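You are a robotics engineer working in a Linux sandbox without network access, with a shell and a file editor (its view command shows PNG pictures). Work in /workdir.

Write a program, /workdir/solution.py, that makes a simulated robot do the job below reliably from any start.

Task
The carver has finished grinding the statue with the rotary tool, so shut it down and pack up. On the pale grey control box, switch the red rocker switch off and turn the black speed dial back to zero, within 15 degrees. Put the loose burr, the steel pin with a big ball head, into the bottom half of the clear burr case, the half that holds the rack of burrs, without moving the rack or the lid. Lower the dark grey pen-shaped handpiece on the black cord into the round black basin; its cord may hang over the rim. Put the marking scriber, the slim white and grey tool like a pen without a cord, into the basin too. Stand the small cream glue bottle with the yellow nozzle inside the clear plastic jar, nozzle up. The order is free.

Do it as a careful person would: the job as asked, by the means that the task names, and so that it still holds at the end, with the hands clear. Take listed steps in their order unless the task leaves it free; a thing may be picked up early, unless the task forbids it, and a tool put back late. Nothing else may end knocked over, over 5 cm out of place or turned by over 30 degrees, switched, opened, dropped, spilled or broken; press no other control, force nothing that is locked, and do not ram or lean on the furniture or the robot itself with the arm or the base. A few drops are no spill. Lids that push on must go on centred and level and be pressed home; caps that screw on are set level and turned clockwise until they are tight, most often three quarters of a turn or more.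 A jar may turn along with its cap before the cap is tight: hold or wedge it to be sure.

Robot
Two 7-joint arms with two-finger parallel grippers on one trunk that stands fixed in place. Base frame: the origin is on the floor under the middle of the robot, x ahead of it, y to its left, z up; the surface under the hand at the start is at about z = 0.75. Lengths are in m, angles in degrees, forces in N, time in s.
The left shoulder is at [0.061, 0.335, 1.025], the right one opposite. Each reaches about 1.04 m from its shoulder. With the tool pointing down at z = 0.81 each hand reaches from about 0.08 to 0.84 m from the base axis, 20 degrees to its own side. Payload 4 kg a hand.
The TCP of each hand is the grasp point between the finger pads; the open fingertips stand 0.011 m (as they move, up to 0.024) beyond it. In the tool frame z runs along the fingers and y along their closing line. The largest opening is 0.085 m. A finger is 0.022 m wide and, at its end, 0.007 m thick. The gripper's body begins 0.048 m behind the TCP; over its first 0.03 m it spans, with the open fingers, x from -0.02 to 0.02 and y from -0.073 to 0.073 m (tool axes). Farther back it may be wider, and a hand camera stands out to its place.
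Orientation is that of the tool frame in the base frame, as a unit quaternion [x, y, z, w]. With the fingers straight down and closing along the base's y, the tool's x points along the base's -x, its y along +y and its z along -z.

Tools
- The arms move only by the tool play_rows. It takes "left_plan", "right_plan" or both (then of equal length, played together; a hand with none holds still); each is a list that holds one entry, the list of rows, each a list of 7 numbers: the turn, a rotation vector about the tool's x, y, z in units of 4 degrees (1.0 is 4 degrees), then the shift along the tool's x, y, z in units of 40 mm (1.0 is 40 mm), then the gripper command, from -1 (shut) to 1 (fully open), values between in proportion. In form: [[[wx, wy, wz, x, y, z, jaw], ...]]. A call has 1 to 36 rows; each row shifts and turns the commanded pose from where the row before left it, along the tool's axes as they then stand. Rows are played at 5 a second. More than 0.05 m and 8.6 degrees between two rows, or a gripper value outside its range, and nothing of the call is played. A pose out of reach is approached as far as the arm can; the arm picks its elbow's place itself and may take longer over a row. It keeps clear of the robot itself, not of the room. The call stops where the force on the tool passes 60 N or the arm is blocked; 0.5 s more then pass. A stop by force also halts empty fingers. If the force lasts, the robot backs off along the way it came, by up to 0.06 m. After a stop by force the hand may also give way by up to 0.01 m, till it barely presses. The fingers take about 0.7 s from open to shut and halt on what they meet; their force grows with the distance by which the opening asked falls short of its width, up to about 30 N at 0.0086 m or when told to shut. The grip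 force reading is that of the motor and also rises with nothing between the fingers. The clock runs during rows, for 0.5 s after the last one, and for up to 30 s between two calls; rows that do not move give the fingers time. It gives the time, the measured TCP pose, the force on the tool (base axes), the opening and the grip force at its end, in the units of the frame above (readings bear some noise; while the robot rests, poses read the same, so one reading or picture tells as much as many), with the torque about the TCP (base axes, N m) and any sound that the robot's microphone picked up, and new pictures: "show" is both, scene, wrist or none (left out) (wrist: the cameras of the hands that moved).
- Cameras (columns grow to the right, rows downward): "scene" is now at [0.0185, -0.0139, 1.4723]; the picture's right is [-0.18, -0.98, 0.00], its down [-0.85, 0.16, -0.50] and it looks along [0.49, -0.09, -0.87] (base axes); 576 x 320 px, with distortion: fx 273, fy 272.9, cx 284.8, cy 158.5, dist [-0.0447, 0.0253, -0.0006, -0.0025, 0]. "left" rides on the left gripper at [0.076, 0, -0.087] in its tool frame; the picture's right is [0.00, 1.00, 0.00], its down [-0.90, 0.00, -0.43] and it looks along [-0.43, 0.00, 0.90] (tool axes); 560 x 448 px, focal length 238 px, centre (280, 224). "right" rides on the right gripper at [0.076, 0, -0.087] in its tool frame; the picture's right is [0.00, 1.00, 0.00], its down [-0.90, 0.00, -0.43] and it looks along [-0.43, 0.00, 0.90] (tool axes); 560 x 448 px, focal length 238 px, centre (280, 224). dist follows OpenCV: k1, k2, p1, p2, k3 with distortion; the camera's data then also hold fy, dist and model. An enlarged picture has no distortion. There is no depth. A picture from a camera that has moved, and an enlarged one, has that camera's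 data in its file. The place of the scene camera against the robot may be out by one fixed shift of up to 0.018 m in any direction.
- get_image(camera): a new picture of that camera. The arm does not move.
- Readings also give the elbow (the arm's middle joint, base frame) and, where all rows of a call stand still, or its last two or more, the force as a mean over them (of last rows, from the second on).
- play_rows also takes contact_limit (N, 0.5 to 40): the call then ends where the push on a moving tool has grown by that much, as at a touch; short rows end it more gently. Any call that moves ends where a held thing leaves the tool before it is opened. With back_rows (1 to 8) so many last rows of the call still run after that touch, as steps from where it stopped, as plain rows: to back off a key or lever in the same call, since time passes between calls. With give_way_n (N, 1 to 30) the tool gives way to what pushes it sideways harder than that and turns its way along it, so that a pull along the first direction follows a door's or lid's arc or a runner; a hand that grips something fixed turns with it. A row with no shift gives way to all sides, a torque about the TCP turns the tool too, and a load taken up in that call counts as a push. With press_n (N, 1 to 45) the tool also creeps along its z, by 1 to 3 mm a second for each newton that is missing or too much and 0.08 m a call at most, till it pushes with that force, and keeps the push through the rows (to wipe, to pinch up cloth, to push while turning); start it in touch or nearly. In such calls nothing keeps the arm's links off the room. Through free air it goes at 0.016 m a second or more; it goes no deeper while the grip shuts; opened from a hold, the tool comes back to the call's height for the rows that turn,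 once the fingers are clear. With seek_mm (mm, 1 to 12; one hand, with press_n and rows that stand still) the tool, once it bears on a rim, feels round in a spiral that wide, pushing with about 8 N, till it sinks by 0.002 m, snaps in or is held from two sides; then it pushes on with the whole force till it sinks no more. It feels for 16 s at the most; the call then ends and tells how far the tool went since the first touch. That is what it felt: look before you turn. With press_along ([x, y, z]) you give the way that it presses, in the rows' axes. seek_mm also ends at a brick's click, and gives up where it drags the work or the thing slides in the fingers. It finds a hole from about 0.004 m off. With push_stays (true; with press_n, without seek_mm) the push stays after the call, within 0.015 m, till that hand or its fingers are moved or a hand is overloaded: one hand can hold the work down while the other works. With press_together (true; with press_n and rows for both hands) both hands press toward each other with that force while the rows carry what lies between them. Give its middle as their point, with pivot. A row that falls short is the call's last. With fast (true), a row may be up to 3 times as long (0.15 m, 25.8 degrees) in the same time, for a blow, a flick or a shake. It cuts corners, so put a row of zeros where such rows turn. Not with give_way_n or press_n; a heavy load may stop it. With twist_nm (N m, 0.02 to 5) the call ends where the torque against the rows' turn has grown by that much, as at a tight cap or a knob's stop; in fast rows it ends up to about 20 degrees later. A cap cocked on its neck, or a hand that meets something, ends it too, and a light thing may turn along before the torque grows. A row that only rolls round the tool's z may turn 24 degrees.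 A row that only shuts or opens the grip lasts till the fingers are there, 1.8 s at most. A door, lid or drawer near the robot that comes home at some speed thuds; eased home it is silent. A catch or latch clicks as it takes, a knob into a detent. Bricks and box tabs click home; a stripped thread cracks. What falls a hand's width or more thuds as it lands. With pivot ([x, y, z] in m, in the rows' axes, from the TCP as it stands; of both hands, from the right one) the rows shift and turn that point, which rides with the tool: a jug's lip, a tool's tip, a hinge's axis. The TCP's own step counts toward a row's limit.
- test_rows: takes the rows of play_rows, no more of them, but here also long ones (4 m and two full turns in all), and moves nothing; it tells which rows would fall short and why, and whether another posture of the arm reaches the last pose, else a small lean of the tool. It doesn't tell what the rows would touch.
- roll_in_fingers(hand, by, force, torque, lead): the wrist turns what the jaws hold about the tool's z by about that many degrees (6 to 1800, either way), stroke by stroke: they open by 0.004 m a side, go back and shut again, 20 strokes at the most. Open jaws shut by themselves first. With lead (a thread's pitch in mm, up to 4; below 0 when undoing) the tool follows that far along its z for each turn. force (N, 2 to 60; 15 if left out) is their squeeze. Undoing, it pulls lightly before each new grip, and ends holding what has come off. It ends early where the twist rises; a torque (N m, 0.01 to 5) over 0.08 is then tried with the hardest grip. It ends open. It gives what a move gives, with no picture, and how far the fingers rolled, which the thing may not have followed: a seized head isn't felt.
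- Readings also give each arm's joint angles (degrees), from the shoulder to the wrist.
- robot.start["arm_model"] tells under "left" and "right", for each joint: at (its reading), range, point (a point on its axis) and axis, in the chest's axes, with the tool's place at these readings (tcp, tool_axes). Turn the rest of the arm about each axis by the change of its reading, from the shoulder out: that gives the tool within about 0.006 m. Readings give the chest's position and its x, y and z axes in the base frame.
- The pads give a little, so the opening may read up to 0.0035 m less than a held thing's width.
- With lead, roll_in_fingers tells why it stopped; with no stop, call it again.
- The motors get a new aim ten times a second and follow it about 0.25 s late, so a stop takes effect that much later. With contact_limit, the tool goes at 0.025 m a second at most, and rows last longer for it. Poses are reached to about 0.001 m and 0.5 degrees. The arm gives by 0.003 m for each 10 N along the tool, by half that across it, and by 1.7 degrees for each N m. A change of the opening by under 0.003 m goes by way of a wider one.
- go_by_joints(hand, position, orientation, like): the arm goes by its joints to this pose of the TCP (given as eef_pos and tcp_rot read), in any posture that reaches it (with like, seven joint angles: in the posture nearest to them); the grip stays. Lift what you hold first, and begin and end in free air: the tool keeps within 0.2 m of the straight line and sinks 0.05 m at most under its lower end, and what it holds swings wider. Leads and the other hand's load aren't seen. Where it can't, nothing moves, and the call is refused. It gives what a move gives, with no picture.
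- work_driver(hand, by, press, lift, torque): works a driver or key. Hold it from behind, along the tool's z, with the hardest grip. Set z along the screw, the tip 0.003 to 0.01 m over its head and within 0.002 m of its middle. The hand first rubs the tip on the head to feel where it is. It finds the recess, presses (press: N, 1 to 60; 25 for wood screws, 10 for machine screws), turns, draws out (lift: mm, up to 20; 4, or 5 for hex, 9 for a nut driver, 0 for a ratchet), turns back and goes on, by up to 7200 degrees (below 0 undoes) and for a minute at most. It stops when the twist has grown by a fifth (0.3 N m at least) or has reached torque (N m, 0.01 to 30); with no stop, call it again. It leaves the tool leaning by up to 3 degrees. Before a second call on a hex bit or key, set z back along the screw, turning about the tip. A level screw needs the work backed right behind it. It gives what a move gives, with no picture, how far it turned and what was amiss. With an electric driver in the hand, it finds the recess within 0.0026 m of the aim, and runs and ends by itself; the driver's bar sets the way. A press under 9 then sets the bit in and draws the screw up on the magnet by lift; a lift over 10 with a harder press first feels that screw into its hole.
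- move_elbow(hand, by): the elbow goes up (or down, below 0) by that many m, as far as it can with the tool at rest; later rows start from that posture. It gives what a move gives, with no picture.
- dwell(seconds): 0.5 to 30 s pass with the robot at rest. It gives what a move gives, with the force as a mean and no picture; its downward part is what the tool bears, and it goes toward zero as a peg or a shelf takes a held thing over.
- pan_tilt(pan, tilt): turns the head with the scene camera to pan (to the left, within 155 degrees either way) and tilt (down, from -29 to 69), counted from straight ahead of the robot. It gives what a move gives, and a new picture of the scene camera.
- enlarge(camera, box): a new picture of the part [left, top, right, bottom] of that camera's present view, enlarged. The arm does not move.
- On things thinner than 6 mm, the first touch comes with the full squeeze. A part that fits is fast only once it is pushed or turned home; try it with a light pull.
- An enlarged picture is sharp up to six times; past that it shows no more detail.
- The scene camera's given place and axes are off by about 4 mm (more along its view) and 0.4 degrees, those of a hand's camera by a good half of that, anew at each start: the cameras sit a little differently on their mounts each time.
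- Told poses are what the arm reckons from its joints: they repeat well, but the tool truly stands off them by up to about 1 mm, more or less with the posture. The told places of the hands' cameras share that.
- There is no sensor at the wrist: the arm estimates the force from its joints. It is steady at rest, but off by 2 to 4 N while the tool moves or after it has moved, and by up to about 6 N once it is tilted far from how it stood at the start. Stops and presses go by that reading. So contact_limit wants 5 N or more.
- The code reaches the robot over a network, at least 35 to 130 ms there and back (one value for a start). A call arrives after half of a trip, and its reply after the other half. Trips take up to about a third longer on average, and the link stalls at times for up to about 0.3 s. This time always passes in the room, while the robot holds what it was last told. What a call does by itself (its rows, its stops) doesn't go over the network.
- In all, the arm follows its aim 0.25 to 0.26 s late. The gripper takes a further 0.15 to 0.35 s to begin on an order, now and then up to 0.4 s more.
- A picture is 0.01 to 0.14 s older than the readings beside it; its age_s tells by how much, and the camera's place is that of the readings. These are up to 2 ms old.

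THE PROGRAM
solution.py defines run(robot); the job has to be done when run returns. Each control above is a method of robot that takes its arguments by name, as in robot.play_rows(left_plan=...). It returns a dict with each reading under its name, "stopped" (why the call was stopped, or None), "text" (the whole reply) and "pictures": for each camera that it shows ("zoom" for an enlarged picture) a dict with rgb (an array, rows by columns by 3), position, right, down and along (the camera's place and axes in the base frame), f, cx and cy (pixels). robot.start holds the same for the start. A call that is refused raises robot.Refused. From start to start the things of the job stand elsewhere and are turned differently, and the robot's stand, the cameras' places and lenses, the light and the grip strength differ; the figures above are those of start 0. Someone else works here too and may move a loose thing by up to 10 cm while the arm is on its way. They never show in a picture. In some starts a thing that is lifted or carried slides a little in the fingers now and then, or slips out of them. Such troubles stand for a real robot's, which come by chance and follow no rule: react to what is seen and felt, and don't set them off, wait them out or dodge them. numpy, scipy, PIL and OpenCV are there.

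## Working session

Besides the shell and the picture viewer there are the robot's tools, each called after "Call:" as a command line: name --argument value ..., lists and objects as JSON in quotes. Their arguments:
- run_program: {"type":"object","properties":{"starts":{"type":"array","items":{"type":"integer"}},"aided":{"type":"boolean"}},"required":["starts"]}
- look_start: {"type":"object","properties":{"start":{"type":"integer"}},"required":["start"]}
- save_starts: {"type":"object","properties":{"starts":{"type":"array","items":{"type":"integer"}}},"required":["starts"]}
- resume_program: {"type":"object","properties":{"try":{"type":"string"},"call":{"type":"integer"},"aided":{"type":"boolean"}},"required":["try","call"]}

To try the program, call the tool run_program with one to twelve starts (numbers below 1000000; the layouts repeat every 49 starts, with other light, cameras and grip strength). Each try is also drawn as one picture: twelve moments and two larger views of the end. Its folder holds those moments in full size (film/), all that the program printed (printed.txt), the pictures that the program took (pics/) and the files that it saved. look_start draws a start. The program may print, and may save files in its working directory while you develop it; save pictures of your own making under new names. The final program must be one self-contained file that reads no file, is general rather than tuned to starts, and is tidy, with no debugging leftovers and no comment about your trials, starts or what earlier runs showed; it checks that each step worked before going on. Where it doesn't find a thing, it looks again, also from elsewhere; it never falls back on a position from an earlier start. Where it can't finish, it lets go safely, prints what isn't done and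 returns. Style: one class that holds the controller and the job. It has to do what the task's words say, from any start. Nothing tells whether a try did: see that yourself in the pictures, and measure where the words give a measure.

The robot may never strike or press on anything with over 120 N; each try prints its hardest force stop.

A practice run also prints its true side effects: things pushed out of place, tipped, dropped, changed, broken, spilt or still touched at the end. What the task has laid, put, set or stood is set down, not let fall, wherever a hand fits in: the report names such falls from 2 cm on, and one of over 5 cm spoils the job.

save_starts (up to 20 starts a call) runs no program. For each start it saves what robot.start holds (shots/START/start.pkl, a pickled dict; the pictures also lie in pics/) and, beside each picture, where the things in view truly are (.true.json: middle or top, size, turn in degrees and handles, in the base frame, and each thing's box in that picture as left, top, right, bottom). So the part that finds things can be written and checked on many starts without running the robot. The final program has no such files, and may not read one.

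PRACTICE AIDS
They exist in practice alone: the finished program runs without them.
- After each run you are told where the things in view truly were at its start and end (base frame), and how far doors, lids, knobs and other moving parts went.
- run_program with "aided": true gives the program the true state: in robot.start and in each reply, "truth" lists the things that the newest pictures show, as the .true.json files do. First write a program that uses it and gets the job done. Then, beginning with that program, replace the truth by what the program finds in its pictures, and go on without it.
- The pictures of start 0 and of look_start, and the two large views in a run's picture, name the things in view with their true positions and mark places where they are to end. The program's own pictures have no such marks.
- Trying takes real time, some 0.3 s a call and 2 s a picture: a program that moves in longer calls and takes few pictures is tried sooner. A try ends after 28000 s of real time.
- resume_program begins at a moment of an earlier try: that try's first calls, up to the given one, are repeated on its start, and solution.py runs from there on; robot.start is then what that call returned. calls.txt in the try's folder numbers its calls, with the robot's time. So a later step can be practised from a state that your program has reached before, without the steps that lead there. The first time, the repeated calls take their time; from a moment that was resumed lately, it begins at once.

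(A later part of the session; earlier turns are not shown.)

Call:
run_program --starts '[49,50,58,61,81,94,89,62]' --aided true

```text
start 49: the program ran to its end; ended at 255 s after 144 calls; force stops 0; side effects: none; picture: runs/010_start49/film.png
truly, at the start (base frame, m): power switch middle [0.739, -0.316, 0.842], turned to 14.0 degrees (shut -14.0, open 14.0); speed dial middle [0.799, -0.35, 0.853], turned to 150.0 degrees (shut 0.0, open 270.0); round burr middle [0.386, -0.39, 0.753], turned -90.0 degrees; burr case top [0.3, -0.291, 0.754], turned -4.0 degrees; rotary handpiece middle [0.676, 0.231, 0.763], turned 126.0 degrees; black rubber basin top [0.34, -0.01, 0.754], turned -90.0 degrees; marking scriber middle [0.506, 0.213, 0.759], turned 98.0 degrees; glue bottle middle [0.233, 0.228, 0.799], turned -176.0 degrees; plastic jar top [0.4, 0.27, 0.753], turned -90.0 degrees; plastic jar middle [0.4, 0.27, 0.797], turned -90.0 degrees; black rubber basin middle [0.34, -0.01, 0.786], turned -90.0 degrees; burr rack middle [0.299, -0.305, 0.765], turned to 72.1 degrees (shut 0.0, open 75.0); burr case middle [0.3, -0.291, 0.756], turned -4.0 degrees; burr case lid middle [0.295, -0.368, 0.753], turned to 180.0 degrees (shut 0.0, open 180.0); collet ring middle [0.676, 0.231, 0.763], turned to -0.0 degrees (shut 0.0, open 60.0); handpiece rest middle [0.56, -0.35, 0.765], turned -90.0 degrees
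truly, at the end (base frame, m): power switch middle [0.737, -0.316, 0.842], turned to -14.0 degrees (shut -14.0, open 14.0); speed dial middle [0.799, -0.35, 0.853], turned to 1.4 degrees (shut 0.0, open 270.0); round burr middle [0.294, -0.264, 0.757], turned 93.0 degrees; burr case top [0.3, -0.291, 0.754], turned -4.0 degrees; rotary handpiece middle [0.676, 0.231, 0.763], turned 126.0 degrees; black rubber basin top [0.34, -0.01, 0.754], turned -90.0 degrees; marking scriber middle [0.359, 0.013, 0.763], turned 143.0 degrees; glue bottle middle [0.398, 0.27, 0.803], turned -146.0 degrees; plastic jar middle [0.4, 0.27, 0.797], turned -90.0 degrees; burr case lid middle [0.295, -0.368, 0.753], turned to 180.0 degrees (shut 0.0, open 180.0); ball burr middle [0.343, -0.303, 0.779], turned -4.0 degrees; flame burr middle [0.331, -0.302, 0.781], turned -4.0 degrees; needle burr middle [0.349, -0.303, 0.781], turned -4.0 degrees; drum burr middle [0.337, -0.304, 0.776], turned -4.0 degrees; drum burr middle [0.308, -0.3, 0.781], turned -4.0 degrees; ball burr middle [0.314, -0.302, 0.776], turned -4.0 degrees
truly, parts that move: power switch turns from -14 (shut) to 14 (open) degrees: 14 at the start, -14 to 14 on the way, -14 at the end; speed dial turns from 0 (shut) to 270 (open) degrees: 150 at the start, 1.4 to 150 on the way, 1.4 at the end; burr rack turns from 0 (shut) to 75 (open) degrees: 72.1 at the start, 72.1 to 72.1 on the way, 72.1 at the end; burr case lid turns from 0 (shut) to 180 (open) degrees: 180 at the start, 180 to 180 on the way, 180 at the end; collet ring turns from 0 (shut) to 60 (open) degrees: -0 at the start, -0 to -0 on the way, -0 at the end; direction switch slides from 0 (shut) to 16 (open) mm: 0 at the start, 0 to 0 on the way, 0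 at the end
the handpiece isn't where it was
the handpiece isn't where it was
the handpiece isn't where it was

start 50: the program ran to its end; ended at 248 s after 139 calls; force stops 0; side effects: none; picture: runs/010_start50/film.png
truly, at the start (base frame, m): power switch middle [0.739, -0.266, 0.842], turned to 14.0 degrees (shut -14.0, open 14.0); speed dial middle [0.799, -0.3, 0.853], turned to 150.0 degrees (shut 0.0, open 270.0); round burr middle [0.386, -0.34, 0.753], turned -90.0 degrees; burr case top [0.265, -0.246, 0.754], turned -66.0 degrees; rotary handpiece middle [0.676, 0.281, 0.763], turned 126.0 degrees; black rubber basin top [0.34, 0.04, 0.754], turned -90.0 degrees; marking scriber middle [0.506, 0.263, 0.759], turned 98.0 degrees; glue bottle middle [0.23, 0.259, 0.799], turned -180.0 degrees; plastic jar top [0.4, 0.32, 0.753], turned -90.0 degrees; plastic jar middle [0.4, 0.32, 0.797], turned -90.0 degrees; whetstone soaking trough middle [0.56, -0.625, 0.777], turned 0.0 degrees; collet ring middle [0.676, 0.281, 0.763], turned to -0.0 degrees (shut 0.0, open 60.0); large whetstone middle [0.58, -0.53, 0.764], turned -10.0 degrees; black rubber basin middle [0.34, 0.04, 0.786], turned -90.0 degrees; small lead plug middle [0.755, 0.081, 0.753], turned 82.0 degrees; rough prop block middle [0.689, 0.486, 0.772], turned -149.0 degrees
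truly, at the end (base frame, m): power switch middle [0.737, -0.266, 0.842], turned to -14.0 degrees (shut -14.0, open 14.0); speed dial middle [0.799, -0.3, 0.853], turned to 1.7 degrees (shut 0.0, open 270.0); round burr middle [0.287, -0.229, 0.757], turned 38.0 degrees; burr case top [0.265, -0.245, 0.754], turned -66.0 degrees; rotary handpiece middle [0.676, 0.281, 0.763], turned 126.0 degrees; black rubber basin top [0.34, 0.04, 0.754], turned -90.0 degrees; marking scriber middle [0.359, 0.063, 0.763], turned 144.0 degrees; glue bottle middle [0.397, 0.32, 0.803], turned -149.0 degrees; plastic jar top [0.4, 0.32, 0.753], turned -90.0 degrees; plastic jar middle [0.4, 0.32, 0.797], turned -90.0 degrees; large whetstone middle [0.58, -0.53, 0.764], turned -10.0 degrees; whetstone soaking trough middle [0.56, -0.625, 0.777], turned 0.0 degrees; burr rack middle [0.252, -0.251, 0.765], turned to 72.1 degrees (shut 0.0, open 75.0); burr case middle [0.265, -0.245, 0.756], turned -66.0 degrees; handpiece rest middle [0.56, -0.3, 0.765], turned -90.0 degrees; burr case lid middle [0.195, -0.277, 0.753], turned to 180.0 degrees (shut 0.0, open 180.0)
truly, parts that move: power switch turns from -14 (shut) to 14 (open) degrees: 14 at the start, -14 to 14 on the way, -14 at the end; speed dial turns from 0 (shut) to 270 (open) degrees: 150 at the start, 1.7 to 150 on the way, 1.7 at the end; collet ring turns from 0 (shut) to 60 (open) degrees: -0 at the start, -0 to -0 on the way, -0 at the end; burr rack turns from 0 (shut) to 75 (open) degrees: 72.1 at the start, 72.1 to 72.1 on the way, 72.1 at the end; burr case lid turns from 0 (shut) to 180 (open) degrees: 180 at the start, 180 to 180 on the way, 180 at the end; direction switch slides from 0 (shut) to 16 (open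) mm: 0 at the start, 0 to 0 on the way, 0 at the end
the handpiece isn't where it was
the handpiece isn't where it was
the handpiece isn't where it was

start 58: the program ran to its end; ended at 320 s after 160 calls; force stops 0; side effects: none; picture: runs/010_start58/film.png
truly, at the start (base frame, m): power switch middle [0.789, -0.266, 0.842], turned to 14.0 degrees (shut -14.0, open 14.0); speed dial middle [0.849, -0.3, 0.853], turned to 150.0 degrees (shut 0.0, open 270.0); round burr middle [0.436, -0.34, 0.753], turned -90.0 degrees; burr case top [0.304, -0.189, 0.754], turned 129.0 degrees; rotary handpiece middle [0.726, 0.281, 0.763], turned 126.0 degrees; black rubber basin top [0.39, 0.04, 0.754], turned -90.0 degrees; marking scriber middle [0.556, 0.263, 0.759], turned 98.0 degrees; glue bottle middle [0.383, 0.236, 0.799], turned 78.0 degrees; plastic jar top [0.45, 0.32, 0.753], turned -90.0 degrees; black rubber basin middle [0.39, 0.04, 0.786], turned -90.0 degrees; plastic jar middle [0.45, 0.32, 0.797], turned -90.0 degrees; whetstone soaking trough middle [0.61, -0.625, 0.777], turned 0.0 degrees; large whetstone middle [0.63, -0.53, 0.764], turned -10.0 degrees; drum burr middle [0.342, -0.222, 0.781], turned 129.0 degrees
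truly, at the end (base frame, m): power switch middle [0.788, -0.266, 0.842], turned to -14.0 degrees (shut -14.0, open 14.0); speed dial middle [0.849, -0.301, 0.853], turned to 2.0 degrees (shut 0.0, open 270.0); burr case top [0.304, -0.189, 0.754], turned 129.0 degrees; rotary handpiece middle [0.726, 0.281, 0.763], turned 126.0 degrees; black rubber basin top [0.39, 0.04, 0.754], turned -90.0 degrees; marking scriber middle [0.369, 0.02, 0.763], turned 131.0 degrees; glue bottle middle [0.451, 0.32, 0.803], turned 92.0 degrees; plastic jar top [0.45, 0.32, 0.753], turned -90.0 degrees; plastic jar middle [0.45, 0.32, 0.797], turned -90.0 degrees; drum burr middle [0.342, -0.222, 0.781], turned 129.0 degrees; large whetstone middle [0.63, -0.53, 0.764], turned -10.0 degrees; whetstone soaking trough middle [0.61, -0.625, 0.777], turned 0.0 degrees; burr rack middle [0.315, -0.18, 0.765], turned to 72.1 degrees (shut 0.0, open 75.0); handpiece rest middle [0.61, -0.3, 0.765], turned -90.0 degrees; burr case middle [0.304, -0.189, 0.756], turned 129.0 degrees
truly, parts that move: power switch turns from -14 (shut) to 14 (open) degrees: 14 at the start, -14 to 14 on the way, -14 at the end; speed dial turns from 0 (shut) to 270 (open) degrees: 150 at the start, 2 to 150.1 on the way, 2 at the end; collet ring turns from 0 (shut) to 60 (open) degrees: -0 at the start, -0 to -0 on the way, -0 at the end; direction switch slides from 0 (shut) to 16 (open) mm: 0 at the start, 0 to 0 on the way, 0 at the end; burr rack turns from 0 (shut) to 75 (open) degrees: 72.1 at the start, 72.1 to 72.1 on the way, 72.1 at the end; burr case lid turns from 0 (shut) to 180 (open) degrees: 180 at the start, 180 to 180 on the way, 180 at the end
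the case isn't where it was
the burr isn't where it was
something is in the way of taking the burr
the handpiece isn't where it was
the handpiece isn't where it was
the handpiece isn't where it was

start 61: the program ran to its end; ended at 266 s after 144 calls; force stops 0; side effects: none; picture: runs/010_start61/film.png
truly, at the start (base frame, m): power switch middle [0.739, -0.266, 0.842], turned to 14.0 degrees (shut -14.0, open 14.0); speed dial middle [0.799, -0.3, 0.853], turned to 150.0 degrees (shut 0.0, open 270.0); round burr middle [0.386, -0.34, 0.753], turned -90.0 degrees; burr case top [0.252, -0.178, 0.754], turned -30.0 degrees; rotary handpiece middle [0.676, 0.281, 0.763], turned 126.0 degrees; black rubber basin top [0.34, 0.04, 0.754], turned -90.0 degrees; marking scriber middle [0.506, 0.263, 0.759], turned 98.0 degrees; glue bottle middle [0.215, 0.281, 0.799], turned 106.0 degrees; plastic jar top [0.4, 0.32, 0.753], turned -90.0 degrees; plastic jar middle [0.4, 0.32, 0.797], turned -90.0 degrees; black rubber basin middle [0.34, 0.04, 0.786], turned -90.0 degrees; whetstone soaking trough middle [0.56, -0.625, 0.777], turned 0.0 degrees; large whetstone middle [0.58, -0.53, 0.764], turned -10.0 degrees; collet ring middle [0.676, 0.281, 0.763], turned to -0.0 degrees (shut 0.0, open 60.0)
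truly, at the end (base frame, m): power switch middle [0.739, -0.266, 0.842], turned to 14.0 degrees (shut -14.0, open 14.0); speed dial middle [0.799, -0.3, 0.853], turned to 1.8 degrees (shut 0.0, open 270.0); round burr middle [0.269, -0.166, 0.757], turned 56.0 degrees; burr case top [0.252, -0.178, 0.754], turned -30.0 degrees; rotary handpiece middle [0.676, 0.281, 0.763], turned 126.0 degrees; black rubber basin top [0.34, 0.04, 0.754], turned -90.0 degrees; marking scriber middle [0.318, 0.018, 0.763], turned 132.0 degrees; glue bottle middle [0.391, 0.321, 0.803], turned 120.0 degrees; plastic jar top [0.4, 0.32, 0.753], turned -90.0 degrees; plastic jar middle [0.4, 0.32, 0.797], turned -90.0 degrees; large whetstone middle [0.58, -0.53, 0.764], turned -10.0 degrees; whetstone soaking trough middle [0.56, -0.625, 0.777], turned 0.0 degrees; needle burr middle [0.29, -0.21, 0.781], turned -30.0 degrees; ball burr middle [0.285, -0.208, 0.779], turned -30.0 degrees; handpiece rest middle [0.56, -0.3, 0.765], turned -90.0 degrees; drum burr middle [0.279, -0.206, 0.776], turned -30.0 degrees
truly, parts that move: power switch turns from -14 (shut) to 14 (open) degrees: 14 at the start, 13.6 to 14 on the way, 14 at the end; speed dial turns from 0 (shut) to 270 (open) degrees: 150 at the start, 1.8 to 150 on the way, 1.8 at the end; collet ring turns from 0 (shut) to 60 (open) degrees: -0 at the start, -0 to -0 on the way, -0 at the end; burr rack turns from 0 (shut) to 75 (open) degrees: 72.1 at the start, 72.1 to 72.1 on the way, 72.1 at the end; burr case lid turns from 0 (shut) to 180 (open) degrees: 180 at the start, 180 to 180 on the way, 180 at the end; direction switch slides from 0 (shut) to 16 (open) mm: 0 at the start, 0 to 0 on the way, 0 at the end
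the handpiece isn't where it was
the handpiece isn't where it was
the handpiece isn't where it was

start 81: the program ran to its end; ended at 247 s after 129 calls; force stops 0; side effects: none; picture: runs/010_start81/film.png
truly, at the start (base frame, m): power switch middle [0.739, -0.316, 0.842], turned to 14.0 degrees (shut -14.0, open 14.0); speed dial middle [0.799, -0.35, 0.853], turned to 150.0 degrees (shut 0.0, open 270.0); round burr middle [0.386, -0.39, 0.753], turned -90.0 degrees; burr case top [0.35, -0.257, 0.754], turned -11.0 degrees; rotary handpiece middle [0.676, 0.231, 0.763], turned 126.0 degrees; black rubber basin top [0.34, -0.01, 0.754], turned -90.0 degrees; marking scriber middle [0.506, 0.213, 0.759], turned 98.0 degrees; glue bottle middle [0.229, 0.228, 0.799], turned 151.0 degrees; plastic jar top [0.4, 0.27, 0.753], turned -90.0 degrees; plastic jar middle [0.4, 0.27, 0.797], turned -90.0 degrees; black rubber basin middle [0.34, -0.01, 0.786], turned -90.0 degrees; collet ring middle [0.676, 0.231, 0.763], turned to -0.0 degrees (shut 0.0, open 60.0); burr case lid middle [0.335, -0.333, 0.753], turned to 180.0 degrees (shut 0.0, open 180.0); whetstone soaking trough middle [0.56, -0.675, 0.777], turned 0.0 degrees; large whetstone middle [0.58, -0.58, 0.764], turned -10.0 degrees
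truly, at the end (base frame, m): power switch middle [0.737, -0.316, 0.842], turned to -14.0 degrees (shut -14.0, open 14.0); speed dial middle [0.799, -0.35, 0.853], turned to 1.4 degrees (shut 0.0, open 270.0); round burr middle [0.352, -0.233, 0.757], turned -98.0 degrees; burr case top [0.35, -0.257, 0.754], turned -12.0 degrees; rotary handpiece middle [0.676, 0.231, 0.763], turned 126.0 degrees; black rubber basin top [0.34, -0.01, 0.754], turned -90.0 degrees; marking scriber middle [0.357, 0.014, 0.763], turned 143.0 degrees; glue bottle middle [0.396, 0.271, 0.803], turned -180.0 degrees; plastic jar top [0.4, 0.27, 0.753], turned -90.0 degrees; plastic jar middle [0.4, 0.27, 0.797], turned -90.0 degrees; burr case lid middle [0.335, -0.333, 0.753], turned to 180.0 degrees (shut 0.0, open 180.0); ball burr middle [0.391, -0.275, 0.779], turned -12.0 degrees; flame burr middle [0.38, -0.272, 0.781], turned -12.0 degrees; drum burr middle [0.357, -0.268, 0.781], turned -12.0 degrees; needle burr middle [0.397, -0.276, 0.781], turned -12.0 degrees; drum burr middle [0.385, -0.275, 0.776], turned -12.0 degrees
truly, parts that move: power switch turns from -14 (shut) to 14 (open) degrees: 14 at the start, -14 to 14 on the way, -14 at the end; speed dial turns from 0 (shut) to 270 (open) degrees: 150 at the start, 1.4 to 150 on the way, 1.4 at the end; collet ring turns from 0 (shut) to 60 (open) degrees: -0 at the start, -0 to -0 on the way, -0 at the end; burr case lid turns from 0 (shut) to 180 (open) degrees: 180 at the start, 180 to 180 on the way, 180 at the end; direction switch slides from 0 (shut) to 16 (open) mm: 0 at the start, 0 to 0 on the way, -0 at the end; burr rack turns from 0 (shut) to 75 (open) degrees: 72.1 at the start, 72.1 to 72.1 on the way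, 72.1 at the end
the handpiece isn't where it was
the handpiece isn't where it was
the handpiece isn't where it was

start 94: the program ran to its end; ended at 393 s after 203 calls; force stops 0; side effects: burr round was dropped, not set down; picture: runs/010_start94/film.png
truly, at the start (base frame, m): power switch middle [0.739, -0.266, 0.842], turned to 14.0 degrees (shut -14.0, open 14.0); speed dial middle [0.799, -0.3, 0.853], turned to 150.0 degrees (shut 0.0, open 270.0); round burr middle [0.386, -0.34, 0.753], turned -90.0 degrees; burr case top [0.241, -0.194, 0.754], turned 108.0 degrees; rotary handpiece middle [0.676, 0.281, 0.763], turned 126.0 degrees; black rubber basin top [0.34, 0.04, 0.754], turned -90.0 degrees; marking scriber middle [0.506, 0.263, 0.759], turned 98.0 degrees; glue bottle middle [0.308, 0.335, 0.799], turned -135.0 degrees; plastic jar top [0.4, 0.32, 0.753], turned -90.0 degrees; plastic jar middle [0.4, 0.32, 0.797], turned -90.0 degrees; collet ring middle [0.676, 0.281, 0.763], turned to -0.0 degrees (shut 0.0, open 60.0); black rubber basin middle [0.34, 0.04, 0.786], turned -90.0 degrees; small lead plug middle [0.755, 0.081, 0.753], turned 82.0 degrees; whetstone soaking trough middle [0.56, -0.625, 0.777], turned 0.0 degrees; handpiece cord middle [0.609, -0.079, 0.753]; large whetstone middle [0.58, -0.53, 0.764], turned -10.0 degrees
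truly, at the end (base frame, m): speed dial middle [0.799, -0.3, 0.853], turned to 1.2 degrees (shut 0.0, open 270.0); round burr middle [0.221, -0.175, 0.761], turned 103.0 degrees; burr case top [0.241, -0.194, 0.754], turned 108.0 degrees; rotary handpiece middle [0.347, 0.051, 0.785], turned -159.0 degrees; black rubber basin top [0.34, 0.04, 0.754], turned -90.0 degrees; marking scriber middle [0.318, 0.019, 0.763], turned 132.0 degrees; glue bottle middle [0.401, 0.32, 0.803], turned -135.0 degrees; plastic jar top [0.4, 0.32, 0.753], turned -90.0 degrees; plastic jar middle [0.4, 0.32, 0.797], turned -90.0 degrees; large whetstone middle [0.58, -0.53, 0.764], turned -10.0 degrees; whetstone soaking trough middle [0.56, -0.625, 0.777], turned 0.0 degrees; drum burr middle [0.264, -0.239, 0.781], turned 108.0 degrees; cone burr middle [0.259, -0.222, 0.781], turned 108.0 degrees; handpiece rest middle [0.56, -0.3, 0.765], turned -90.0 degrees; drum burr middle [0.257, -0.211, 0.777], turned 108.0 degrees; drum burr middle [0.246, -0.183, 0.781], turned 108.0 degrees
truly, parts that move: power switch turns from -14 (shut) to 14 (open) degrees: 14 at the start, -14 to 14 on the way, -14 at the end; speed dial turns from 0 (shut) to 270 (open) degrees: 150 at the start, 1.2 to 150 on the way, 1.2 at the end; collet ring turns from 0 (shut) to 60 (open) degrees: -0 at the start, -0 to -0 on the way, 0 at the end; burr rack turns from 0 (shut) to 75 (open) degrees: 72.1 at the start, 72.1 to 72.1 on the way, 72.1 at the end; burr case lid turns from 0 (shut) to 180 (open) degrees: 180 at the start, 180 to 180 on the way, 180 at the end; direction switch slides from 0 (shut) to 16 (open) mm: 0 at the start, 0 to 0 on the way, 0 at the end
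the case isn't where it was
the burr keeps moving
the burr can't be found

start 89: the program ran to its end; ended at 256 s after 144 calls; force stops 0; side effects: none; picture: runs/010_start89/film.png
truly, at the start (base frame, m): power switch middle [0.839, -0.266, 0.842], turned to 14.0 degrees (shut -14.0, open 14.0); speed dial middle [0.899, -0.3, 0.853], turned to 150.0 degrees (shut 0.0, open 270.0); round burr middle [0.486, -0.34, 0.753], turned -90.0 degrees; burr case top [0.332, -0.216, 0.754], turned 77.0 degrees; rotary handpiece middle [0.776, 0.281, 0.763], turned 126.0 degrees; black rubber basin top [0.44, 0.04, 0.754], turned -90.0 degrees; marking scriber middle [0.606, 0.263, 0.759], turned 98.0 degrees; glue bottle middle [0.32, 0.34, 0.799], turned -82.0 degrees; plastic jar top [0.5, 0.32, 0.753], turned -90.0 degrees; plastic jar middle [0.5, 0.32, 0.797], turned -90.0 degrees; black rubber basin middle [0.44, 0.04, 0.786], turned -90.0 degrees; whetstone soaking trough middle [0.66, -0.625, 0.777], turned 0.0 degrees; large whetstone middle [0.68, -0.53, 0.764], turned -10.0 degrees
truly, at the end (base frame, m): power switch middle [0.839, -0.266, 0.842], turned to 14.0 degrees (shut -14.0, open 14.0); speed dial middle [0.899, -0.3, 0.853], turned to 2.2 degrees (shut 0.0, open 270.0); round burr middle [0.333, -0.201, 0.757], turned -24.0 degrees; burr case top [0.329, -0.215, 0.754], turned 78.0 degrees; rotary handpiece middle [0.776, 0.281, 0.763], turned 126.0 degrees; black rubber basin top [0.44, 0.04, 0.754], turned -90.0 degrees; marking scriber middle [0.457, 0.063, 0.763], turned 143.0 degrees; glue bottle middle [0.501, 0.323, 0.803], turned -81.0 degrees; plastic jar top [0.5, 0.32, 0.753], turned -90.0 degrees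; plastic jar middle [0.5, 0.32, 0.797], turned -90.0 degrees; drum burr middle [0.328, -0.265, 0.781], turned 78.0 degrees; ball burr middle [0.33, -0.26, 0.778], turned 78.0 degrees; cone burr middle [0.331, -0.248, 0.781], turned 78.0 degrees; needle burr middle [0.331, -0.254, 0.778], turned 78.0 degrees; flame burr middle [0.334, -0.243, 0.777], turned 79.0 degrees; drum burr middle [0.335, -0.237, 0.777], turned 79.0 degrees
truly, parts that move: power switch turns from -14 (shut) to 14 (open) degrees: 14 at the start, 13.5 to 14 on the way, 14 at the end; speed dial turns from 0 (shut) to 270 (open) degrees: 150 at the start, 2.2 to 150 on the way, 2.2 at the end; burr rack turns from 0 (shut) to 75 (open) degrees: 72.1 at the start, 72.1 to 72.1 on the way, 72.1 at the end; burr case lid turns from 0 (shut) to 180 (open) degrees: 180 at the start, 180 to 180 on the way, 180 at the end; collet ring turns from 0 (shut) to 60 (open) degrees: -0 at the start, -0 to -0 on the way, -0 at the end; direction switch slides from 0 (shut) to 16 (open) mm: 0 at the start, 0 to 0 on the way, 0 at the end
the handpiece isn't where it was
the handpiece isn't where it was
the handpiece isn't where it was

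start 62: the program ran to its end; ended at 261 s after 132 calls; force stops 0; side effects: none; picture: runs/010_start62/film.png
truly, at the start (base frame, m): power switch middle [0.739, -0.266, 0.842], turned to 14.0 degrees (shut -14.0, open 14.0); speed dial middle [0.799, -0.3, 0.853], turned to 150.0 degrees (shut 0.0, open 270.0); round burr middle [0.386, -0.34, 0.753], turned -90.0 degrees; burr case top [0.283, -0.143, 0.754], turned 6.0 degrees; rotary handpiece middle [0.676, 0.281, 0.763], turned 126.0 degrees; black rubber basin top [0.34, 0.04, 0.754], turned -90.0 degrees; marking scriber middle [0.506, 0.263, 0.759], turned 98.0 degrees; glue bottle middle [0.298, 0.431, 0.799], turned -109.0 degrees; plastic jar top [0.4, 0.32, 0.753], turned -90.0 degrees; plastic jar middle [0.4, 0.32, 0.797], turned -90.0 degrees; black rubber basin middle [0.34, 0.04, 0.786], turned -90.0 degrees; whetstone soaking trough middle [0.56, -0.625, 0.777], turned 0.0 degrees; large whetstone middle [0.58, -0.53, 0.764], turned -10.0 degrees; collet ring middle [0.676, 0.281, 0.763], turned to -0.0 degrees (shut 0.0, open 60.0)
truly, at the end (base frame, m): power switch middle [0.735, -0.271, 0.842], turned to -14.0 degrees (shut -14.0, open 14.0); speed dial middle [0.799, -0.3, 0.853], turned to 2.4 degrees (shut 0.0, open 270.0); burr case top [0.283, -0.143, 0.754], turned 6.0 degrees; rotary handpiece middle [0.676, 0.281, 0.763], turned 126.0 degrees; black rubber basin top [0.34, 0.04, 0.754], turned -90.0 degrees; marking scriber middle [0.356, 0.061, 0.763], turned 143.0 degrees; glue bottle middle [0.4, 0.321, 0.803], turned -139.0 degrees; plastic jar top [0.4, 0.32, 0.753], turned -90.0 degrees; plastic jar middle [0.4, 0.32, 0.797], turned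 -90.0 degrees; large whetstone middle [0.58, -0.53, 0.764], turned -10.0 degrees; whetstone soaking trough middle [0.56, -0.625, 0.777], turned 0.0 degrees; handpiece rest middle [0.56, -0.3, 0.765], turned -90.0 degrees; burr case lid middle [0.291, -0.22, 0.753], turned to 180.0 degrees (shut 0.0, open 180.0); rough prop block middle [0.689, 0.486, 0.772], turned -149.0 degrees
truly, parts that move: power switch turns from -14 (shut) to 14 (open) degrees: 14 at the start, -14 to 14 on the way, -14 at the end; speed dial turns from 0 (shut) to 270 (open) degrees: 150 at the start, 2.4 to 150 on the way, 2.4 at the end; collet ring turns from 0 (shut) to 60 (open) degrees: -0 at the start, -0 to -0 on the way, -0 at the end; burr case lid turns from 0 (shut) to 180 (open) degrees: 180 at the start, 180 to 180 on the way, 180 at the end; direction switch slides from 0 (shut) to 16 (open) mm: 0 at the start, 0 to 0 on the way, 0 at the end; burr rack turns from 0 (shut) to 75 (open) degrees: 72.1 at the start, 72.1 to 72.1 on the way, 72.1 at the end
the handpiece isn't where it was
the handpiece isn't where it was
the handpiece isn't where it was
```

```bash
cd /workdir; cut -c1-230 runs/010_start49/log.txt | grep -v 'get_image\|enlarge' | head -150
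```

```text
>survey [0s]
  #1 t=6.4 r29 [0.3605, -0.5004, 1.0695] y180 l0 F[0.2, 0.6, 0.5] w0.0853 g0.1 q[-73, 10, -51, 95, 8, 79, 21] 
  #2 t=12.8 l29 [0.3803, 0.2804, 1.0814] y180 l0 F[-0.9, 0.5, 0.7] w0.0853 g0.0 q[9, 2, 1, 98, 0, 80, -8] 
  SPOT basin #4 [0.91* 0.88* 0.80* 0.65* z0.90*] at [0.3378, -0.0129, 0.75] h0 err [-2.2, -2.9] cal [0.0, 0.0, 0.0]
  SPOT jar #5 [0.97* z0.97*] at [0.3987, 0.2672, 0.75] h0 err [-1.3, -2.8] cal [0.0, 0.0, 0.0]
  SPOT bottle #6 [0.89* z0.94*] at [0.2295, 0.2244, 0.75] h0 err [-3.5, -3.6] cal [0.0, 0.0, 0.0]
  #7 t=15.9 l9 [0.6005, 0.2188, 1.0582] y-180 l10 F[-1.7, -0.7, -0.9] w0.0853 g0.1 q[13, 27, 1, 70, 2, 74, -13] 
  SPOT scriber #9 [0.93* 0.62 0.45 0.69* 0.51 z0.96*] at [0.5062, 0.2118, 0.75] h98 err [0.2, -1.2] cal [-2.0, -2.0, -1.5]
  SPOT handpiece #10 [0.84* 0.56* 0.45 0.43 0.38 z0.75*] at [0.6757, 0.2291, 0.75] h35 err [-0.3, -1.9] cal [-2.0, -2.0, -1.5]
  #11 t=21.2 l12 [0.3599, 0.4606, 1.0714] y180 l0 F[-0.8, -0.4, 0.0] w0.0853 g0.0 q[-13, 2, 11, 100, 0, 78, 25] 
  #12 t=23.9 r10 [0.3595, -0.2494, 1.0497] y180 l0 F[1.3, -1.3, -0.7] w0.0853 g0.0 q[-48, 6, -68, 104, 6, 74, -22] 
  SPOT case #14 [0.91* 0.61 0.57 0.68* 0.67 z0.90*] at [0.3031, -0.294, 0.75] h-4 err [3.1, -3.0] cal [0.0, 0.0, 0.0]
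  SPOT burr #15 [0.96* 0.80 0.76 0.85 0.73 z0.96*] at [0.3887, -0.3933, 0.75] h2 err [2.7, -3.3] cal [0.0, 0.0, 0.0]
  #16 t=35.1 r11 [0.6609, -0.2806, 1.0299] y180 l25 F[0.3, -1.0, 1.4] w0.0853 g0.1 q[-24, 33, -50, 82, 39, 55, -33] 
  SPOT control box #18 [0.88* 0.54* 0.42 0.50* 0.35 z0.88*] at [0.8003, -0.351, 0.75] h0 err [1.3, -1.0] cal [-2.0, 2.4, 3.0]
>is_off [92s]
>inspect_box 0.19 [92s]
>find control box [92s]
<find control box
  #19 t=38.6 r7 [0.6105, -0.3602, 0.9502] y-180 l25 F[1.3, 0.0, 3.9] w0.0853 g0.0 q[-38, 32, -50, 102, 43, 37, -32] 
>spot_again right control box [97s]
  SPOT control box #21 [0.83* 0.43* 0.39 0.73* 0.41* z0.77*] at [0.8, -0.3505, 0.75] h-1 err [1.0, -0.5] cal [-2.4, 2.4, 3.0]
<is_off False
>press_rocker [102s]
>inspect_box 0.07 [102s]
>find control box [102s]
<find control box
  #22 t=42.0 r6 [0.7295, -0.3594, 0.949] y179 l25 F[0.7, -0.2, 2.4] w0.0 g32.4 q[-27, 45, -46, 76, 44, 49, -28] 
>spot_again right control box [109s]
  SPOT control box #24 [0.88* 0.39 0.34 0.43* 0.38* z0.87*] at [0.8005, -0.3498, 0.75] h-0 err [1.5, 0.2] cal [-2.4, 2.4, 3.0]
  #25 t=44.0 r4 [0.7311, -0.3161, 0.8892] y-180 l25 F[-0.8, 1.2, 2.3] w0.0 g32.0 q[-21, 48, -42, 81, 50, 42, -36] 
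  #26 t=47.0 r14 [0.7315, -0.3165, 0.8743] y180 l25 F[0.2, 0.3, 4.1] w0.0 g29.7 q[-20, 49, -40, 82, 51, 40, -38] stopped in row 12 (right hand): the force on the tool changed by as much as was asked; the commanded pose now lies on
  #27 t=48.2 r3 [0.7309, -0.3161, 0.9247] y180 l25 F[0.8, 1.6, 2.6] w0.0 g31.7 q[-21, 46, -43, 78, 47, 46, -33] 
>is_off [127s]
>inspect_box 0.19 [127s]
>find control box [127s]
<find control box
  #28 t=50.2 r7 [0.6104, -0.3592, 0.9493] y179 l25 F[0.5, 0.8, 1.7] w0.0 g32.1 q[-37, 32, -49, 101, 43, 37, -34] 
>spot_again right control box [131s]
  SPOT control box #30 [0.82* 0.46* 0.75* 0.59* 0.38* z0.77*] at [0.7997, -0.3503, 0.75] h-1 err [0.7, -0.3] cal [-2.4, 2.4, 3.0]
<is_off False
>press_rocker [135s]
>inspect_box 0.07 [135s]
>find control box [135s]
<find control box
  #31 t=52.7 r6 [0.7297, -0.3581, 0.9498] y179 l25 F[0.2, 0.0, 1.7] w0.0 g32.0 q[-27, 45, -46, 76, 44, 49, -28] 
>spot_again right control box [138s]
  SPOT control box #33 [0.87* 0.67* 0.65* 0.33 z0.85*] at [0.8002, -0.3498, 0.75] h-0 err [1.2, 0.2] cal [-2.4, 2.4, 3.0]
  #34 t=54.7 r4 [0.7303, -0.3151, 0.8897] y179 l25 F[1.7, -0.4, 2.4] w0.0 g32.2 q[-20, 48, -41, 81, 50, 42, -37] 
  #35 t=57.8 r14 [0.732, -0.3151, 0.8736] y179 l25 F[-0.3, 0.5, 2.8] w0.0 g32.3 q[-20, 49, -40, 82, 51, 40, -38] stopped in row 12 (right hand): the force on the tool changed by as much as was asked; the commanded pose now lies on
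  #36 t=59.1 r3 [0.731, -0.3151, 0.9239] y180 l25 F[0.2, 0.3, 1.5] w0.0 g32.1 q[-21, 46, -43, 78, 46, 46, -34] 
>is_off [154s]
>inspect_box 0.19 [154s]
>find control box [154s]
<find control box
  #37 t=61.1 r7 [0.6104, -0.359, 0.9496] y179 l25 F[1.2, -0.9, 3.1] w0.0 g32.3 q[-36, 32, -48, 101, 42, 38, -32] 
>spot_again right control box [157s]
  SPOT control box #39 [0.83* 0.59* 0.39 0.68* 0.46* z0.71*] at [0.8015, -0.3497, 0.75] h-0 err [2.5, 0.3] cal [-2.4, 2.4, 3.0]
<is_off True
>is_at_zero [161s]
>dial_setting [161s]
>inspect_box 0.05 [161s]
>find control box [161s]
<find control box
  #40 t=64.5 r7 [0.7508, -0.3589, 0.9501] y180 l25 F[1.2, 1.0, 1.8] w0.0555 g0.0 q[-25, 48, -46, 71, 44, 51, -25] 
>spot_again right control box [166s]
  SPOT control box #42 [0.75* 0.54* z0.66*] NONE cal [-2.4, 2.4, 3.0]
  #43 t=66.7 r5 [0.7322, -0.3098, 0.9903] y180 l25 F[0.6, -0.6, 2.5] w0.0555 g0.1 q[-21, 43, -47, 72, 43, 55, -29] 
>spot_again right control box [173s]
  SPOT control box #45 [0.89* 0.71* 0.40 0.57* z0.80*] at [0.8002, -0.35, 0.75] h0 err [1.2, 0.0] cal [-2.4, 2.4, 3.0]
<dial_setting 148.80423323064738
<is_at_zero False
>turn_dial [180s]
  #48 t=69.5 r6 [0.7954, -0.3474, 0.907] y150 l20 F[1.4, 0.0, 0.9] w0.0555 g0.0 q[-8, 57, -32, 50, 43, 66, -51] 
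>feel_toward right 0.006 [184s]
  #49 t=71.9 r8 [0.7967, -0.3475, 0.8669] y150 l20 F[0.9, 0.7, 1.7] w0.0555 g0.0 q[-9, 60, -32, 52, 45, 61, -53] 
<feel_toward 0.0007377008602759701
  #50 t=73.5 r2 [0.7961, -0.3484, 0.8676] y150 l20 F[0.7, -1.9, 2.1] w0.0376 g29.1 q[-9, 60, -32, 52, 45, 61, -53] 
  #51 t=78.1 r20 [0.7963, -0.3512, 0.8671] y-150 l20 F[-1.4, 2.7, 2.5] w0.0376 g28.9 q[-24, 66, -55, 51, 44, 62, 16] 
  #52 t=79.5 r2 [0.7965, -0.3524, 0.867] y-150 l20 F[0.3, -0.7, 2.6] w0.0548 g0.1 q[-24, 66, -55, 51, 44, 62, 16] 
  #53 t=80.7 r3 [0.7966, -0.3529, 0.9072] y-150 l20 F[1.7, -0.2, 0.3] w0.0548 g0.0 q[-23, 64, -55, 47, 42, 67, 17] 
  #54 t=83.5 r10 [0.796, -0.3473, 0.9074] y150 l20 F[0.6, 0.0, 2.0] w0.0548 g0.0 q[-9, 58, -34, 49, 44, 66, -51] 
>feel_toward right 0.006 [217s]
  #55 t=85.9 r8 [0.7958, -0.3481, 0.8666] y150 l20 F[1.4, -0.2, 2.5] w0.0548 g0.1 q[-9, 60, -34, 53, 46, 62, -54] 
<feel_toward 0.000771917866331459
  #56 t=87.8 r2 [0.7958, -0.3484, 0.8669] y150 l20 F[3.0, 0.0, 2.7] w0.0376 g31.4 q[-9, 60, -34, 52, 46, 62, -54] 
  #57 t=92.4 r20 [0.7959, -0.3516, 0.8664] y-150 l20 F[-0.2, 2.5, 3.3] w0.0376 g31.0 q[-24, 66, -56, 51, 45, 62, 16] 
  #58 t=93.8 r2 [0.7964, -0.3533, 0.8668] y-150 l20 F[1.4, -0.5, 2.6] w0.0548 g0.0 q[-24, 66, -56, 51, 45, 62, 16] 
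  #59 t=95.0 r3 [0.7957, -0.3522, 0.9068] y-150 l20 F[0.3, -1.6, 2.7] w0.0548 g0.0 q[-24, 64, -58, 48, 44, 67, 16] 
  #60 t=97.8 r11 [0.7966, -0.3483, 0.9071] y150 l20 F[1.4, -0.8, 2.0] w0.0548 g0.0 q[-9, 59, -37, 48, 47, 68, -52] 
>feel_toward right 0.006 [249s]
  #61 t=100.2 r8 [0.7958, -0.348, 0.867] y150 l20 F[0.8, 0.4, 3.0] w0.0548 g0.0 q[-10, 60, -35, 52, 48, 63, -54] 
<feel_toward 0.00047255930974963864
  #62 t=102.3 r2 [0.7956, -0.3483, 0.8672] y150 l20 F[2.6, -2.1, 0.7] w0.0372 g31.5 q[-10, 60, -35, 53, 48, 62, -55] 
  #63 t=105.3 r20 [0.7952, -0.35, 0.867] y-180 l20 F[0.9, -3.2, 3.7] w0.0376 g31.0 q[-19, 61, -46, 57, 48, 57, -22] stopped in row 12 (right hand): the torque grew by the amount asked; the commanded pose is now the measured one
  #64 t=106.7 r2 [0.7952, -0.3499, 0.867] y-180 l20 F[2.6, 0.2, 2.4] w0.0548 g0.1 q[-19, 61, -46, 57, 48, 57, -22] 
  #65 t=107.9 r3 [0.7951, -0.3497, 0.9072] y-180 l20 F[0.7, 0.0, 1.9] w0.0548 g0.2 q[-19, 59, -47, 54, 46, 62, -20] 
>is_at_zero [271s]
>dial_setting [271s]
>inspect_box 0.05 [271s]
>find control box [271s]
<find control box
  #66 t=109.5 r5 [0.7498, -0.3596, 0.9497] y-180 l25 F[0.9, 1.3, 2.1] w0.0548 g0.0 q[-26, 49, -49, 71, 47, 53, -26] 
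>spot_again right control box [274s]
  SPOT control box #68 [0.75* z0.59*] NONE cal [-2.4, 2.4, 3.0]
  #69 t=111.7 r5 [0.7306, -0.3103, 0.9902] y-180 l25 F[1.2, 0.1, 1.9] w0.0548 g0.1 q[-22, 44, -49, 72, 45, 55, -30] 
>spot_again right control box [280s]
  SPOT control box #71 [0.90* 0.73* 0.39 0.70* z0.81*] at [0.8002, -0.3502, 0.75] h-0 err [1.2, -0.2] cal [-2.4, 2.4, 3.0]
<dial_setting 0.8426080223018175
<is_at_zero True
>stow burr [286s]
>find case [286s]
<find case
>find burr [286s]
<find burr
>pick burr [286s]
>hover_over burr [286s]
  #74 t=117.3 r12 [0.3864, -0.3924, 0.8944] y-179 l0 F[2.4, -0.6, -0.1] w0.0136 g0.0 q[-56, 28, -61, 119, 32, 51, -22] 
>spot_again right burr [296s]
  SPOT burr #76 [0.98* 0.62 0.60* 0.62 0.54 z0.99*] at [0.3857, -0.39, 0.75] h1 err [-0.3, 0.0] cal [-2.4, 2.4, 3.0]
  #77 t=119.7 r4 [0.384, -0.3899, 0.8552] y-179 l0 F[1.1, -0.5, 1.6] w0.0136 g0.1 q[-51, 32, -55, 123, 38, 44, -27] 
>feel_toward right 0.008 [302s]
  #78 t=123.2 r10 [0.3836, -0.3899, 0.7868] y-178 l0 F[1.0, -0.1, 1.2] w0.0136 g0.1 q[-42, 39, -43, 127, 50, 34, -38] 
<feel_toward 0.0003998181706829499
>feel_toward right 0.003 [306s]
  #79 t=125.1 r7 [0.3831, -0.39, 0.7746] y-179 l0 F[1.4, -0.2, 0.3] w0.0136 g0.0 q[-39, 40, -40, 127, 53, 31, -41] stopped in row 7 (right hand): the force on the tool changed by as much as was asked; the commanded pose now lies o
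<feel_toward 0.003222958302419653
  #80 t=126.5 r2 [0.3831, -0.39, 0.7746] y-179 l0 F[1.5, -0.3, -0.1] w0.0027 g34.7 q[-39, 40, -40, 127, 53, 31, -41] 
  #81 t=128.5 r7 [0.3831, -0.3906, 0.8597] y-179 l0 F[1.3, 0.7, 0.6] w0.0027 g34.6 q[-51, 31, -55, 122, 37, 45, -27] 
>set_down right burr [320s]
  #82 t=131.5 r11 [0.2528, -0.2598, 0.8797] y176 l26 F[0.0, 0.9, 0.1] w0.0027 g34.4 q[7, 26, -50, 130, 36, 64, -87] 
>spot_again right case [330s]
  SPOT case #84 [0.95* 0.68 0.73* 0.59 0.55 z0.94*] at [0.3014, -0.2916, 0.75] h-4 err [1.4, -0.6] cal [-2.4, 2.4, 3.0]
  #85 t=134.0 r4 [0.3036, -0.227, 0.8588] y176 l26 F[0.8, 0.3, 0.2] w0.0027 g33.9 q[11, 34, -45, 121, 40, 66, -87] 
>feel_toward right 0.008 [340s]
  #86 t=137.1 r8 [0.3014, -0.2519, 0.81] y176 l26 F[1.5, 1.5, -0.9] w0.0027 g34.2 q[12, 39, -40, 127, 48, 58, -93] 
<feel_toward 0.0007243575141048308
>feel_toward right 0.003 [348s]
  #87 t=139.5 r9 [0.3012, -0.2619, 0.7891] y176 l26 F[0.5, 0.7, 1.3] w0.0027 g34.6 q[12, 42, -37, 129, 52, 54, -96] 
<feel_toward 0.0004464842914968557
  #88 t=141.0 r2 [0.3012, -0.262, 0.789] y176 l26 F[1.2, 0.3, 0.3] w0.0072 g0.1 q[12, 42, -37, 129, 52, 54, -96] 
  #89 t=143.8 r11 [0.3042, -0.2119, 0.8898] y176 l26 F[1.8, 0.6, -1.1] w0.0072 g0.0 q[11, 32, -48, 117, 36, 71, -84] 
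>after burr [366s]
  #90 t=146.9 r8 [0.2616, -0.2918, 0.9598] y-180 l0 F[2.3, 0.3, -0.4] w0.0596 g0.1 q[-41, -10, -43, 130, -8, 58, 3] 
>spot_again right case [370s]
  SPOT case #92 [0.91* 0.71 0.66* 0.59* 0.60 z0.88*] at [0.3006, -0.2915, 0.75] h-4 err [0.6, -0.5] cal [-2.4, 2.4, 3.0]
>stow scriber [376s]
>find basin [376s]
<find basin
>find scriber [376s]
```

```bash
cd /workdir; for s in 61 89 62; do echo == $s; cut -c1-260 runs/010_start$s/log.txt | grep -v 'get_image\|enlarge\|>find\|<find' | awk '/>is_off/{p=1} />is_at_zero/{p=0} p' | head -32; done
```

```text
== 61
>is_off [93s]
>inspect_box 0.19 [93s]
  #19 t=38.6 r6 [0.6116, -0.3097, 0.9506] y180 l25 F[-0.3, 0.9, 1.4] w0.0853 g0.1 q[-13, 25, -22, 102, 22, 31, -22] 
>spot_again right control box [97s]
  SPOT control box #21 [0.77* 0.46* 0.38 0.42* 0.66* z0.77*] at [0.8009, -0.3008, 0.75] h-1 err [1.9, -0.8] cal [1.6, 3.2, 4.5]
<is_off False
>press_rocker [103s]
>inspect_box 0.07 [103s]
  #22 t=42.2 r6 [0.7311, -0.309, 0.9498] y179 l25 F[-0.2, -0.4, 2.3] w0.0 g31.6 q[-9, 39, -20, 76, 22, 43, -18] 
>spot_again right control box [110s]
  SPOT control box #24 [0.83* 0.35 0.60* 0.45* 0.29 z0.82*] at [0.8007, -0.3002, 0.75] h-1 err [1.7, -0.2] cal [1.6, 3.2, 4.5]
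  #25 t=44.2 r4 [0.7312, -0.2656, 0.8897] y180 l25 F[-0.5, -0.3, 0.2] w0.0 g30.8 q[-3, 43, -18, 80, 26, 35, -26] 
  #26 t=46.9 r14 [0.7319, -0.266, 0.875] y180 l25 F[-0.3, 0.0, 2.8] w0.0 g29.1 q[-3, 44, -17, 81, 27, 33, -27] stopped in row 11 (right hand): the force on the tool changed by as much as was asked; the commanded pose now lies on the row's li
  #27 t=48.1 r3 [0.7308, -0.2657, 0.9246] y180 l25 F[-0.4, 1.3, 0.5] w0.0 g30.9 q[-4, 41, -19, 78, 24, 40, -24] 
>is_off [128s]
>inspect_box 0.19 [128s]
  #28 t=50.1 r7 [0.611, -0.3078, 0.95] y179 l25 F[0.2, 0.2, 1.1] w0.0 g31.3 q[-11, 25, -20, 102, 22, 32, -22] 
>spot_again right control box [132s]
  SPOT control box #30 [0.77* 0.46* 0.36 0.39* 0.67* z0.77*] at [0.8007, -0.3007, 0.75] h-0 err [1.7, -0.7] cal [1.6, 3.2, 4.5]
<is_off False
>press_rocker [137s]
>inspect_box 0.07 [137s]
  #31 t=52.6 r6 [0.7306, -0.3095, 0.9497] y180 l25 F[-0.7, -0.3, 0.6] w0.0 g30.9 q[-10, 39, -21, 77, 23, 43, -18] 
>spot_again right control box [140s]
  SPOT control box #33 [0.85* 0.70* 0.36 0.66* 0.30 z0.83*] at [0.8009, -0.3, 0.75] h-0 err [1.9, -0.0] cal [1.6, 3.2, 4.5]
  #34 t=54.6 r4 [0.732, -0.2652, 0.8897] y180 l25 F[-0.7, -0.6, 1.8] w0.0 g31.2 q[-3, 43, -17, 80, 25, 36, -26] 
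  #35 t=57.7 r14 [0.7325, -0.2652, 0.8745] y180 l25 F[-0.5, 1.0, 2.8] w0.0 g28.6 q[-2, 44, -16, 81, 26, 34, -26] stopped in row 13 (right hand): the force on the tool changed by as much as was asked; the commanded pose now lies on the row's li
  #36 t=58.9 r3 [0.7313, -0.2653, 0.9247] y180 l25 F[-0.4, -0.6, 0.9] w0.0 g31.7 q[-3, 41, -18, 78, 24, 40, -23] 
>is_off [156s]
>inspect_box 0.19 [156s]
  #37 t=60.8 r7 [0.6107, -0.309, 0.9488] y180 l25 F[0.4, 0.0, 0.8] w0.0 g31.0 q[-12, 25, -20, 102, 20, 31, -21] 
>spot_again right control box [160s]
== 89
>is_off [90s]
>inspect_box 0.19 [90s]
  #19 t=37.3 r6 [0.7091, -0.3099, 0.9491] y-180 l25 F[0.1, -1.3, 0.7] w0.0853 g0.2 q[-10, 36, -20, 82, 21, 40, -17] 
>spot_again right control box [93s]
  SPOT control box #21 [0.83* 0.65* 0.48* 0.43* 0.46* z0.76*] at [0.8993, -0.3003, 0.75] h-0 err [0.3, -0.3] cal [-2.0, -1.6, 0.0]
<is_off False
>press_rocker [97s]
>inspect_box 0.07 [97s]
  #22 t=40.8 r7 [0.8295, -0.3105, 0.9499] y180 l25 F[-0.6, 0.0, 0.8] w0.0 g29.3 q[-6, 53, -20, 48, 21, 56, -12] 
>spot_again right control box [104s]
  SPOT control box #24 [0.92* 0.55* 0.37 0.72* z0.89*] at [0.9, -0.3003, 0.75] h0 err [1.0, -0.3] cal [-2.0, -1.6, 0.0]
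  #25 t=42.8 r4 [0.831, -0.2655, 0.8894] y180 l25 F[-0.4, 0.1, 2.0] w0.0 g30.2 q[-1, 56, -17, 52, 23, 49, -17] 
  #26 t=46.2 r14 [0.8317, -0.2667, 0.874] y-180 l25 F[-0.9, 0.1, 2.1] w0.0 g26.8 q[-1, 57, -17, 54, 23, 46, -17] stopped in row 14 (right hand): the force on the tool changed by as much as was asked; the commanded pose now lies on the row's li
  #27 t=47.3 r3 [0.8315, -0.2666, 0.9227] y-180 l25 F[-1.4, -0.1, 1.1] w0.0 g29.2 q[-1, 54, -18, 50, 22, 53, -15] 
>is_off [127s]
>inspect_box 0.19 [127s]
  #28 t=49.2 r7 [0.71, -0.3104, 0.9509] y-180 l25 F[-0.5, 0.4, 2.5] w0.0 g29.6 q[-9, 36, -19, 82, 20, 40, -16] 
>spot_again right control box [131s]
  SPOT control box #30 [0.80* 0.45* 0.46* 0.45* 0.47* z0.77*] at [0.8993, -0.3006, 0.75] h-1 err [0.3, -0.6] cal [-2.0, -1.6, 0.0]
<is_off False
>press_rocker [135s]
>inspect_box 0.07 [135s]
  #31 t=51.6 r6 [0.8292, -0.3105, 0.9492] y179 l25 F[-1.0, -1.0, -0.5] w0.0 g29.2 q[-4, 53, -18, 49, 19, 56, -11] 
>spot_again right control box [138s]
  SPOT control box #33 [0.92* 0.45* 0.72* 0.42* z0.90*] at [0.9, -0.3, 0.75] h-0 err [1.0, 0.0] cal [-2.0, -1.6, 0.0]
  #34 t=53.4 r4 [0.8304, -0.2657, 0.8897] y180 l25 F[-0.9, -0.9, -0.8] w0.0 g30.1 q[-1, 56, -17, 52, 22, 50, -17] 
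  #35 t=56.7 r14 [0.8319, -0.2657, 0.8737] y180 l26 F[0.0, 0.0, 1.6] w0.0 g26.9 q[-1, 57, -16, 54, 22, 46, -18] stopped in row 14 (right hand): the force on the tool changed by as much as was asked; the commanded pose now lies on the row's li
  #36 t=57.9 r3 [0.832, -0.2652, 0.9232] y180 l26 F[-0.8, 0.3, 1.5] w0.0 g30.0 q[-1, 54, -17, 50, 21, 52, -16] 
>is_off [154s]
>inspect_box 0.19 [154s]
  #37 t=59.8 r7 [0.7094, -0.3107, 0.9502] y180 l25 F[-1.0, 0.2, 0.7] w0.0 g30.0 q[-8, 36, -18, 82, 20, 40, -17] 
>spot_again right control box [157s]
== 62
>is_off [101s]
>inspect_box 0.19 [101s]
  #19 t=38.6 r6 [0.6089, -0.3101, 0.9493] y-180 l25 F[0.1, -0.2, 0.2] w0.0851 g0.1 q[-12, 24, -20, 102, 20, 31, -19] 
>spot_again right control box [105s]
  SPOT control box #21 [0.77* 0.64* 0.59* 0.39 0.45* z0.70*] at [0.7994, -0.2988, 0.75] h0 err [0.4, 1.2] cal [1.2, -0.8, 3.0]
<is_off False
>press_rocker [109s]
>inspect_box 0.07 [109s]
  #22 t=42.4 r7 [0.7299, -0.3084, 0.9499] y-180 l25 F[0.2, -1.0, 0.0] w0.0 g31.3 q[-10, 39, -21, 77, 21, 42, -16] 
>spot_again right control box [116s]
  SPOT control box #24 [0.86* 0.43* 0.40* 0.43* 0.29 z0.83*] at [0.7991, -0.2998, 0.75] h0 err [0.1, 0.2] cal [1.2, -0.8, 3.0]
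  #25 t=44.7 r4 [0.7291, -0.2654, 0.8904] y-180 l25 F[0.0, -0.7, 0.2] w0.0 g32.0 q[-2, 43, -16, 81, 24, 35, -24] 
  #26 t=47.7 r14 [0.7301, -0.2662, 0.8734] y-180 l25 F[0.3, -0.6, 0.0] w0.0 g32.0 q[-2, 44, -15, 82, 25, 32, -25] stopped in row 12 (right hand): the force on the tool changed by as much as was asked; the commanded pose now lies on the row's li heard: click
  #27 t=48.9 r3 [0.7296, -0.2662, 0.924] y-180 l25 F[0.8, 0.4, 0.6] w0.0 g31.6 q[-3, 40, -17, 78, 23, 39, -22] 
>is_off [131s]
>inspect_box 0.19 [131s]
  #28 t=51.0 r7 [0.6095, -0.3108, 0.9502] y-180 l25 F[0.2, -0.1, 0.3] w0.0 g31.8 q[-12, 24, -20, 102, 19, 32, -18] 
>spot_again right control box [136s]
  SPOT control box #30 [0.83* 0.56* 0.64* 0.47* 0.47* z0.72*] at [0.7969, -0.2994, 0.75] h-0 err [-2.1, 0.6] cal [1.2, -0.8, 3.0]
<is_off True
```

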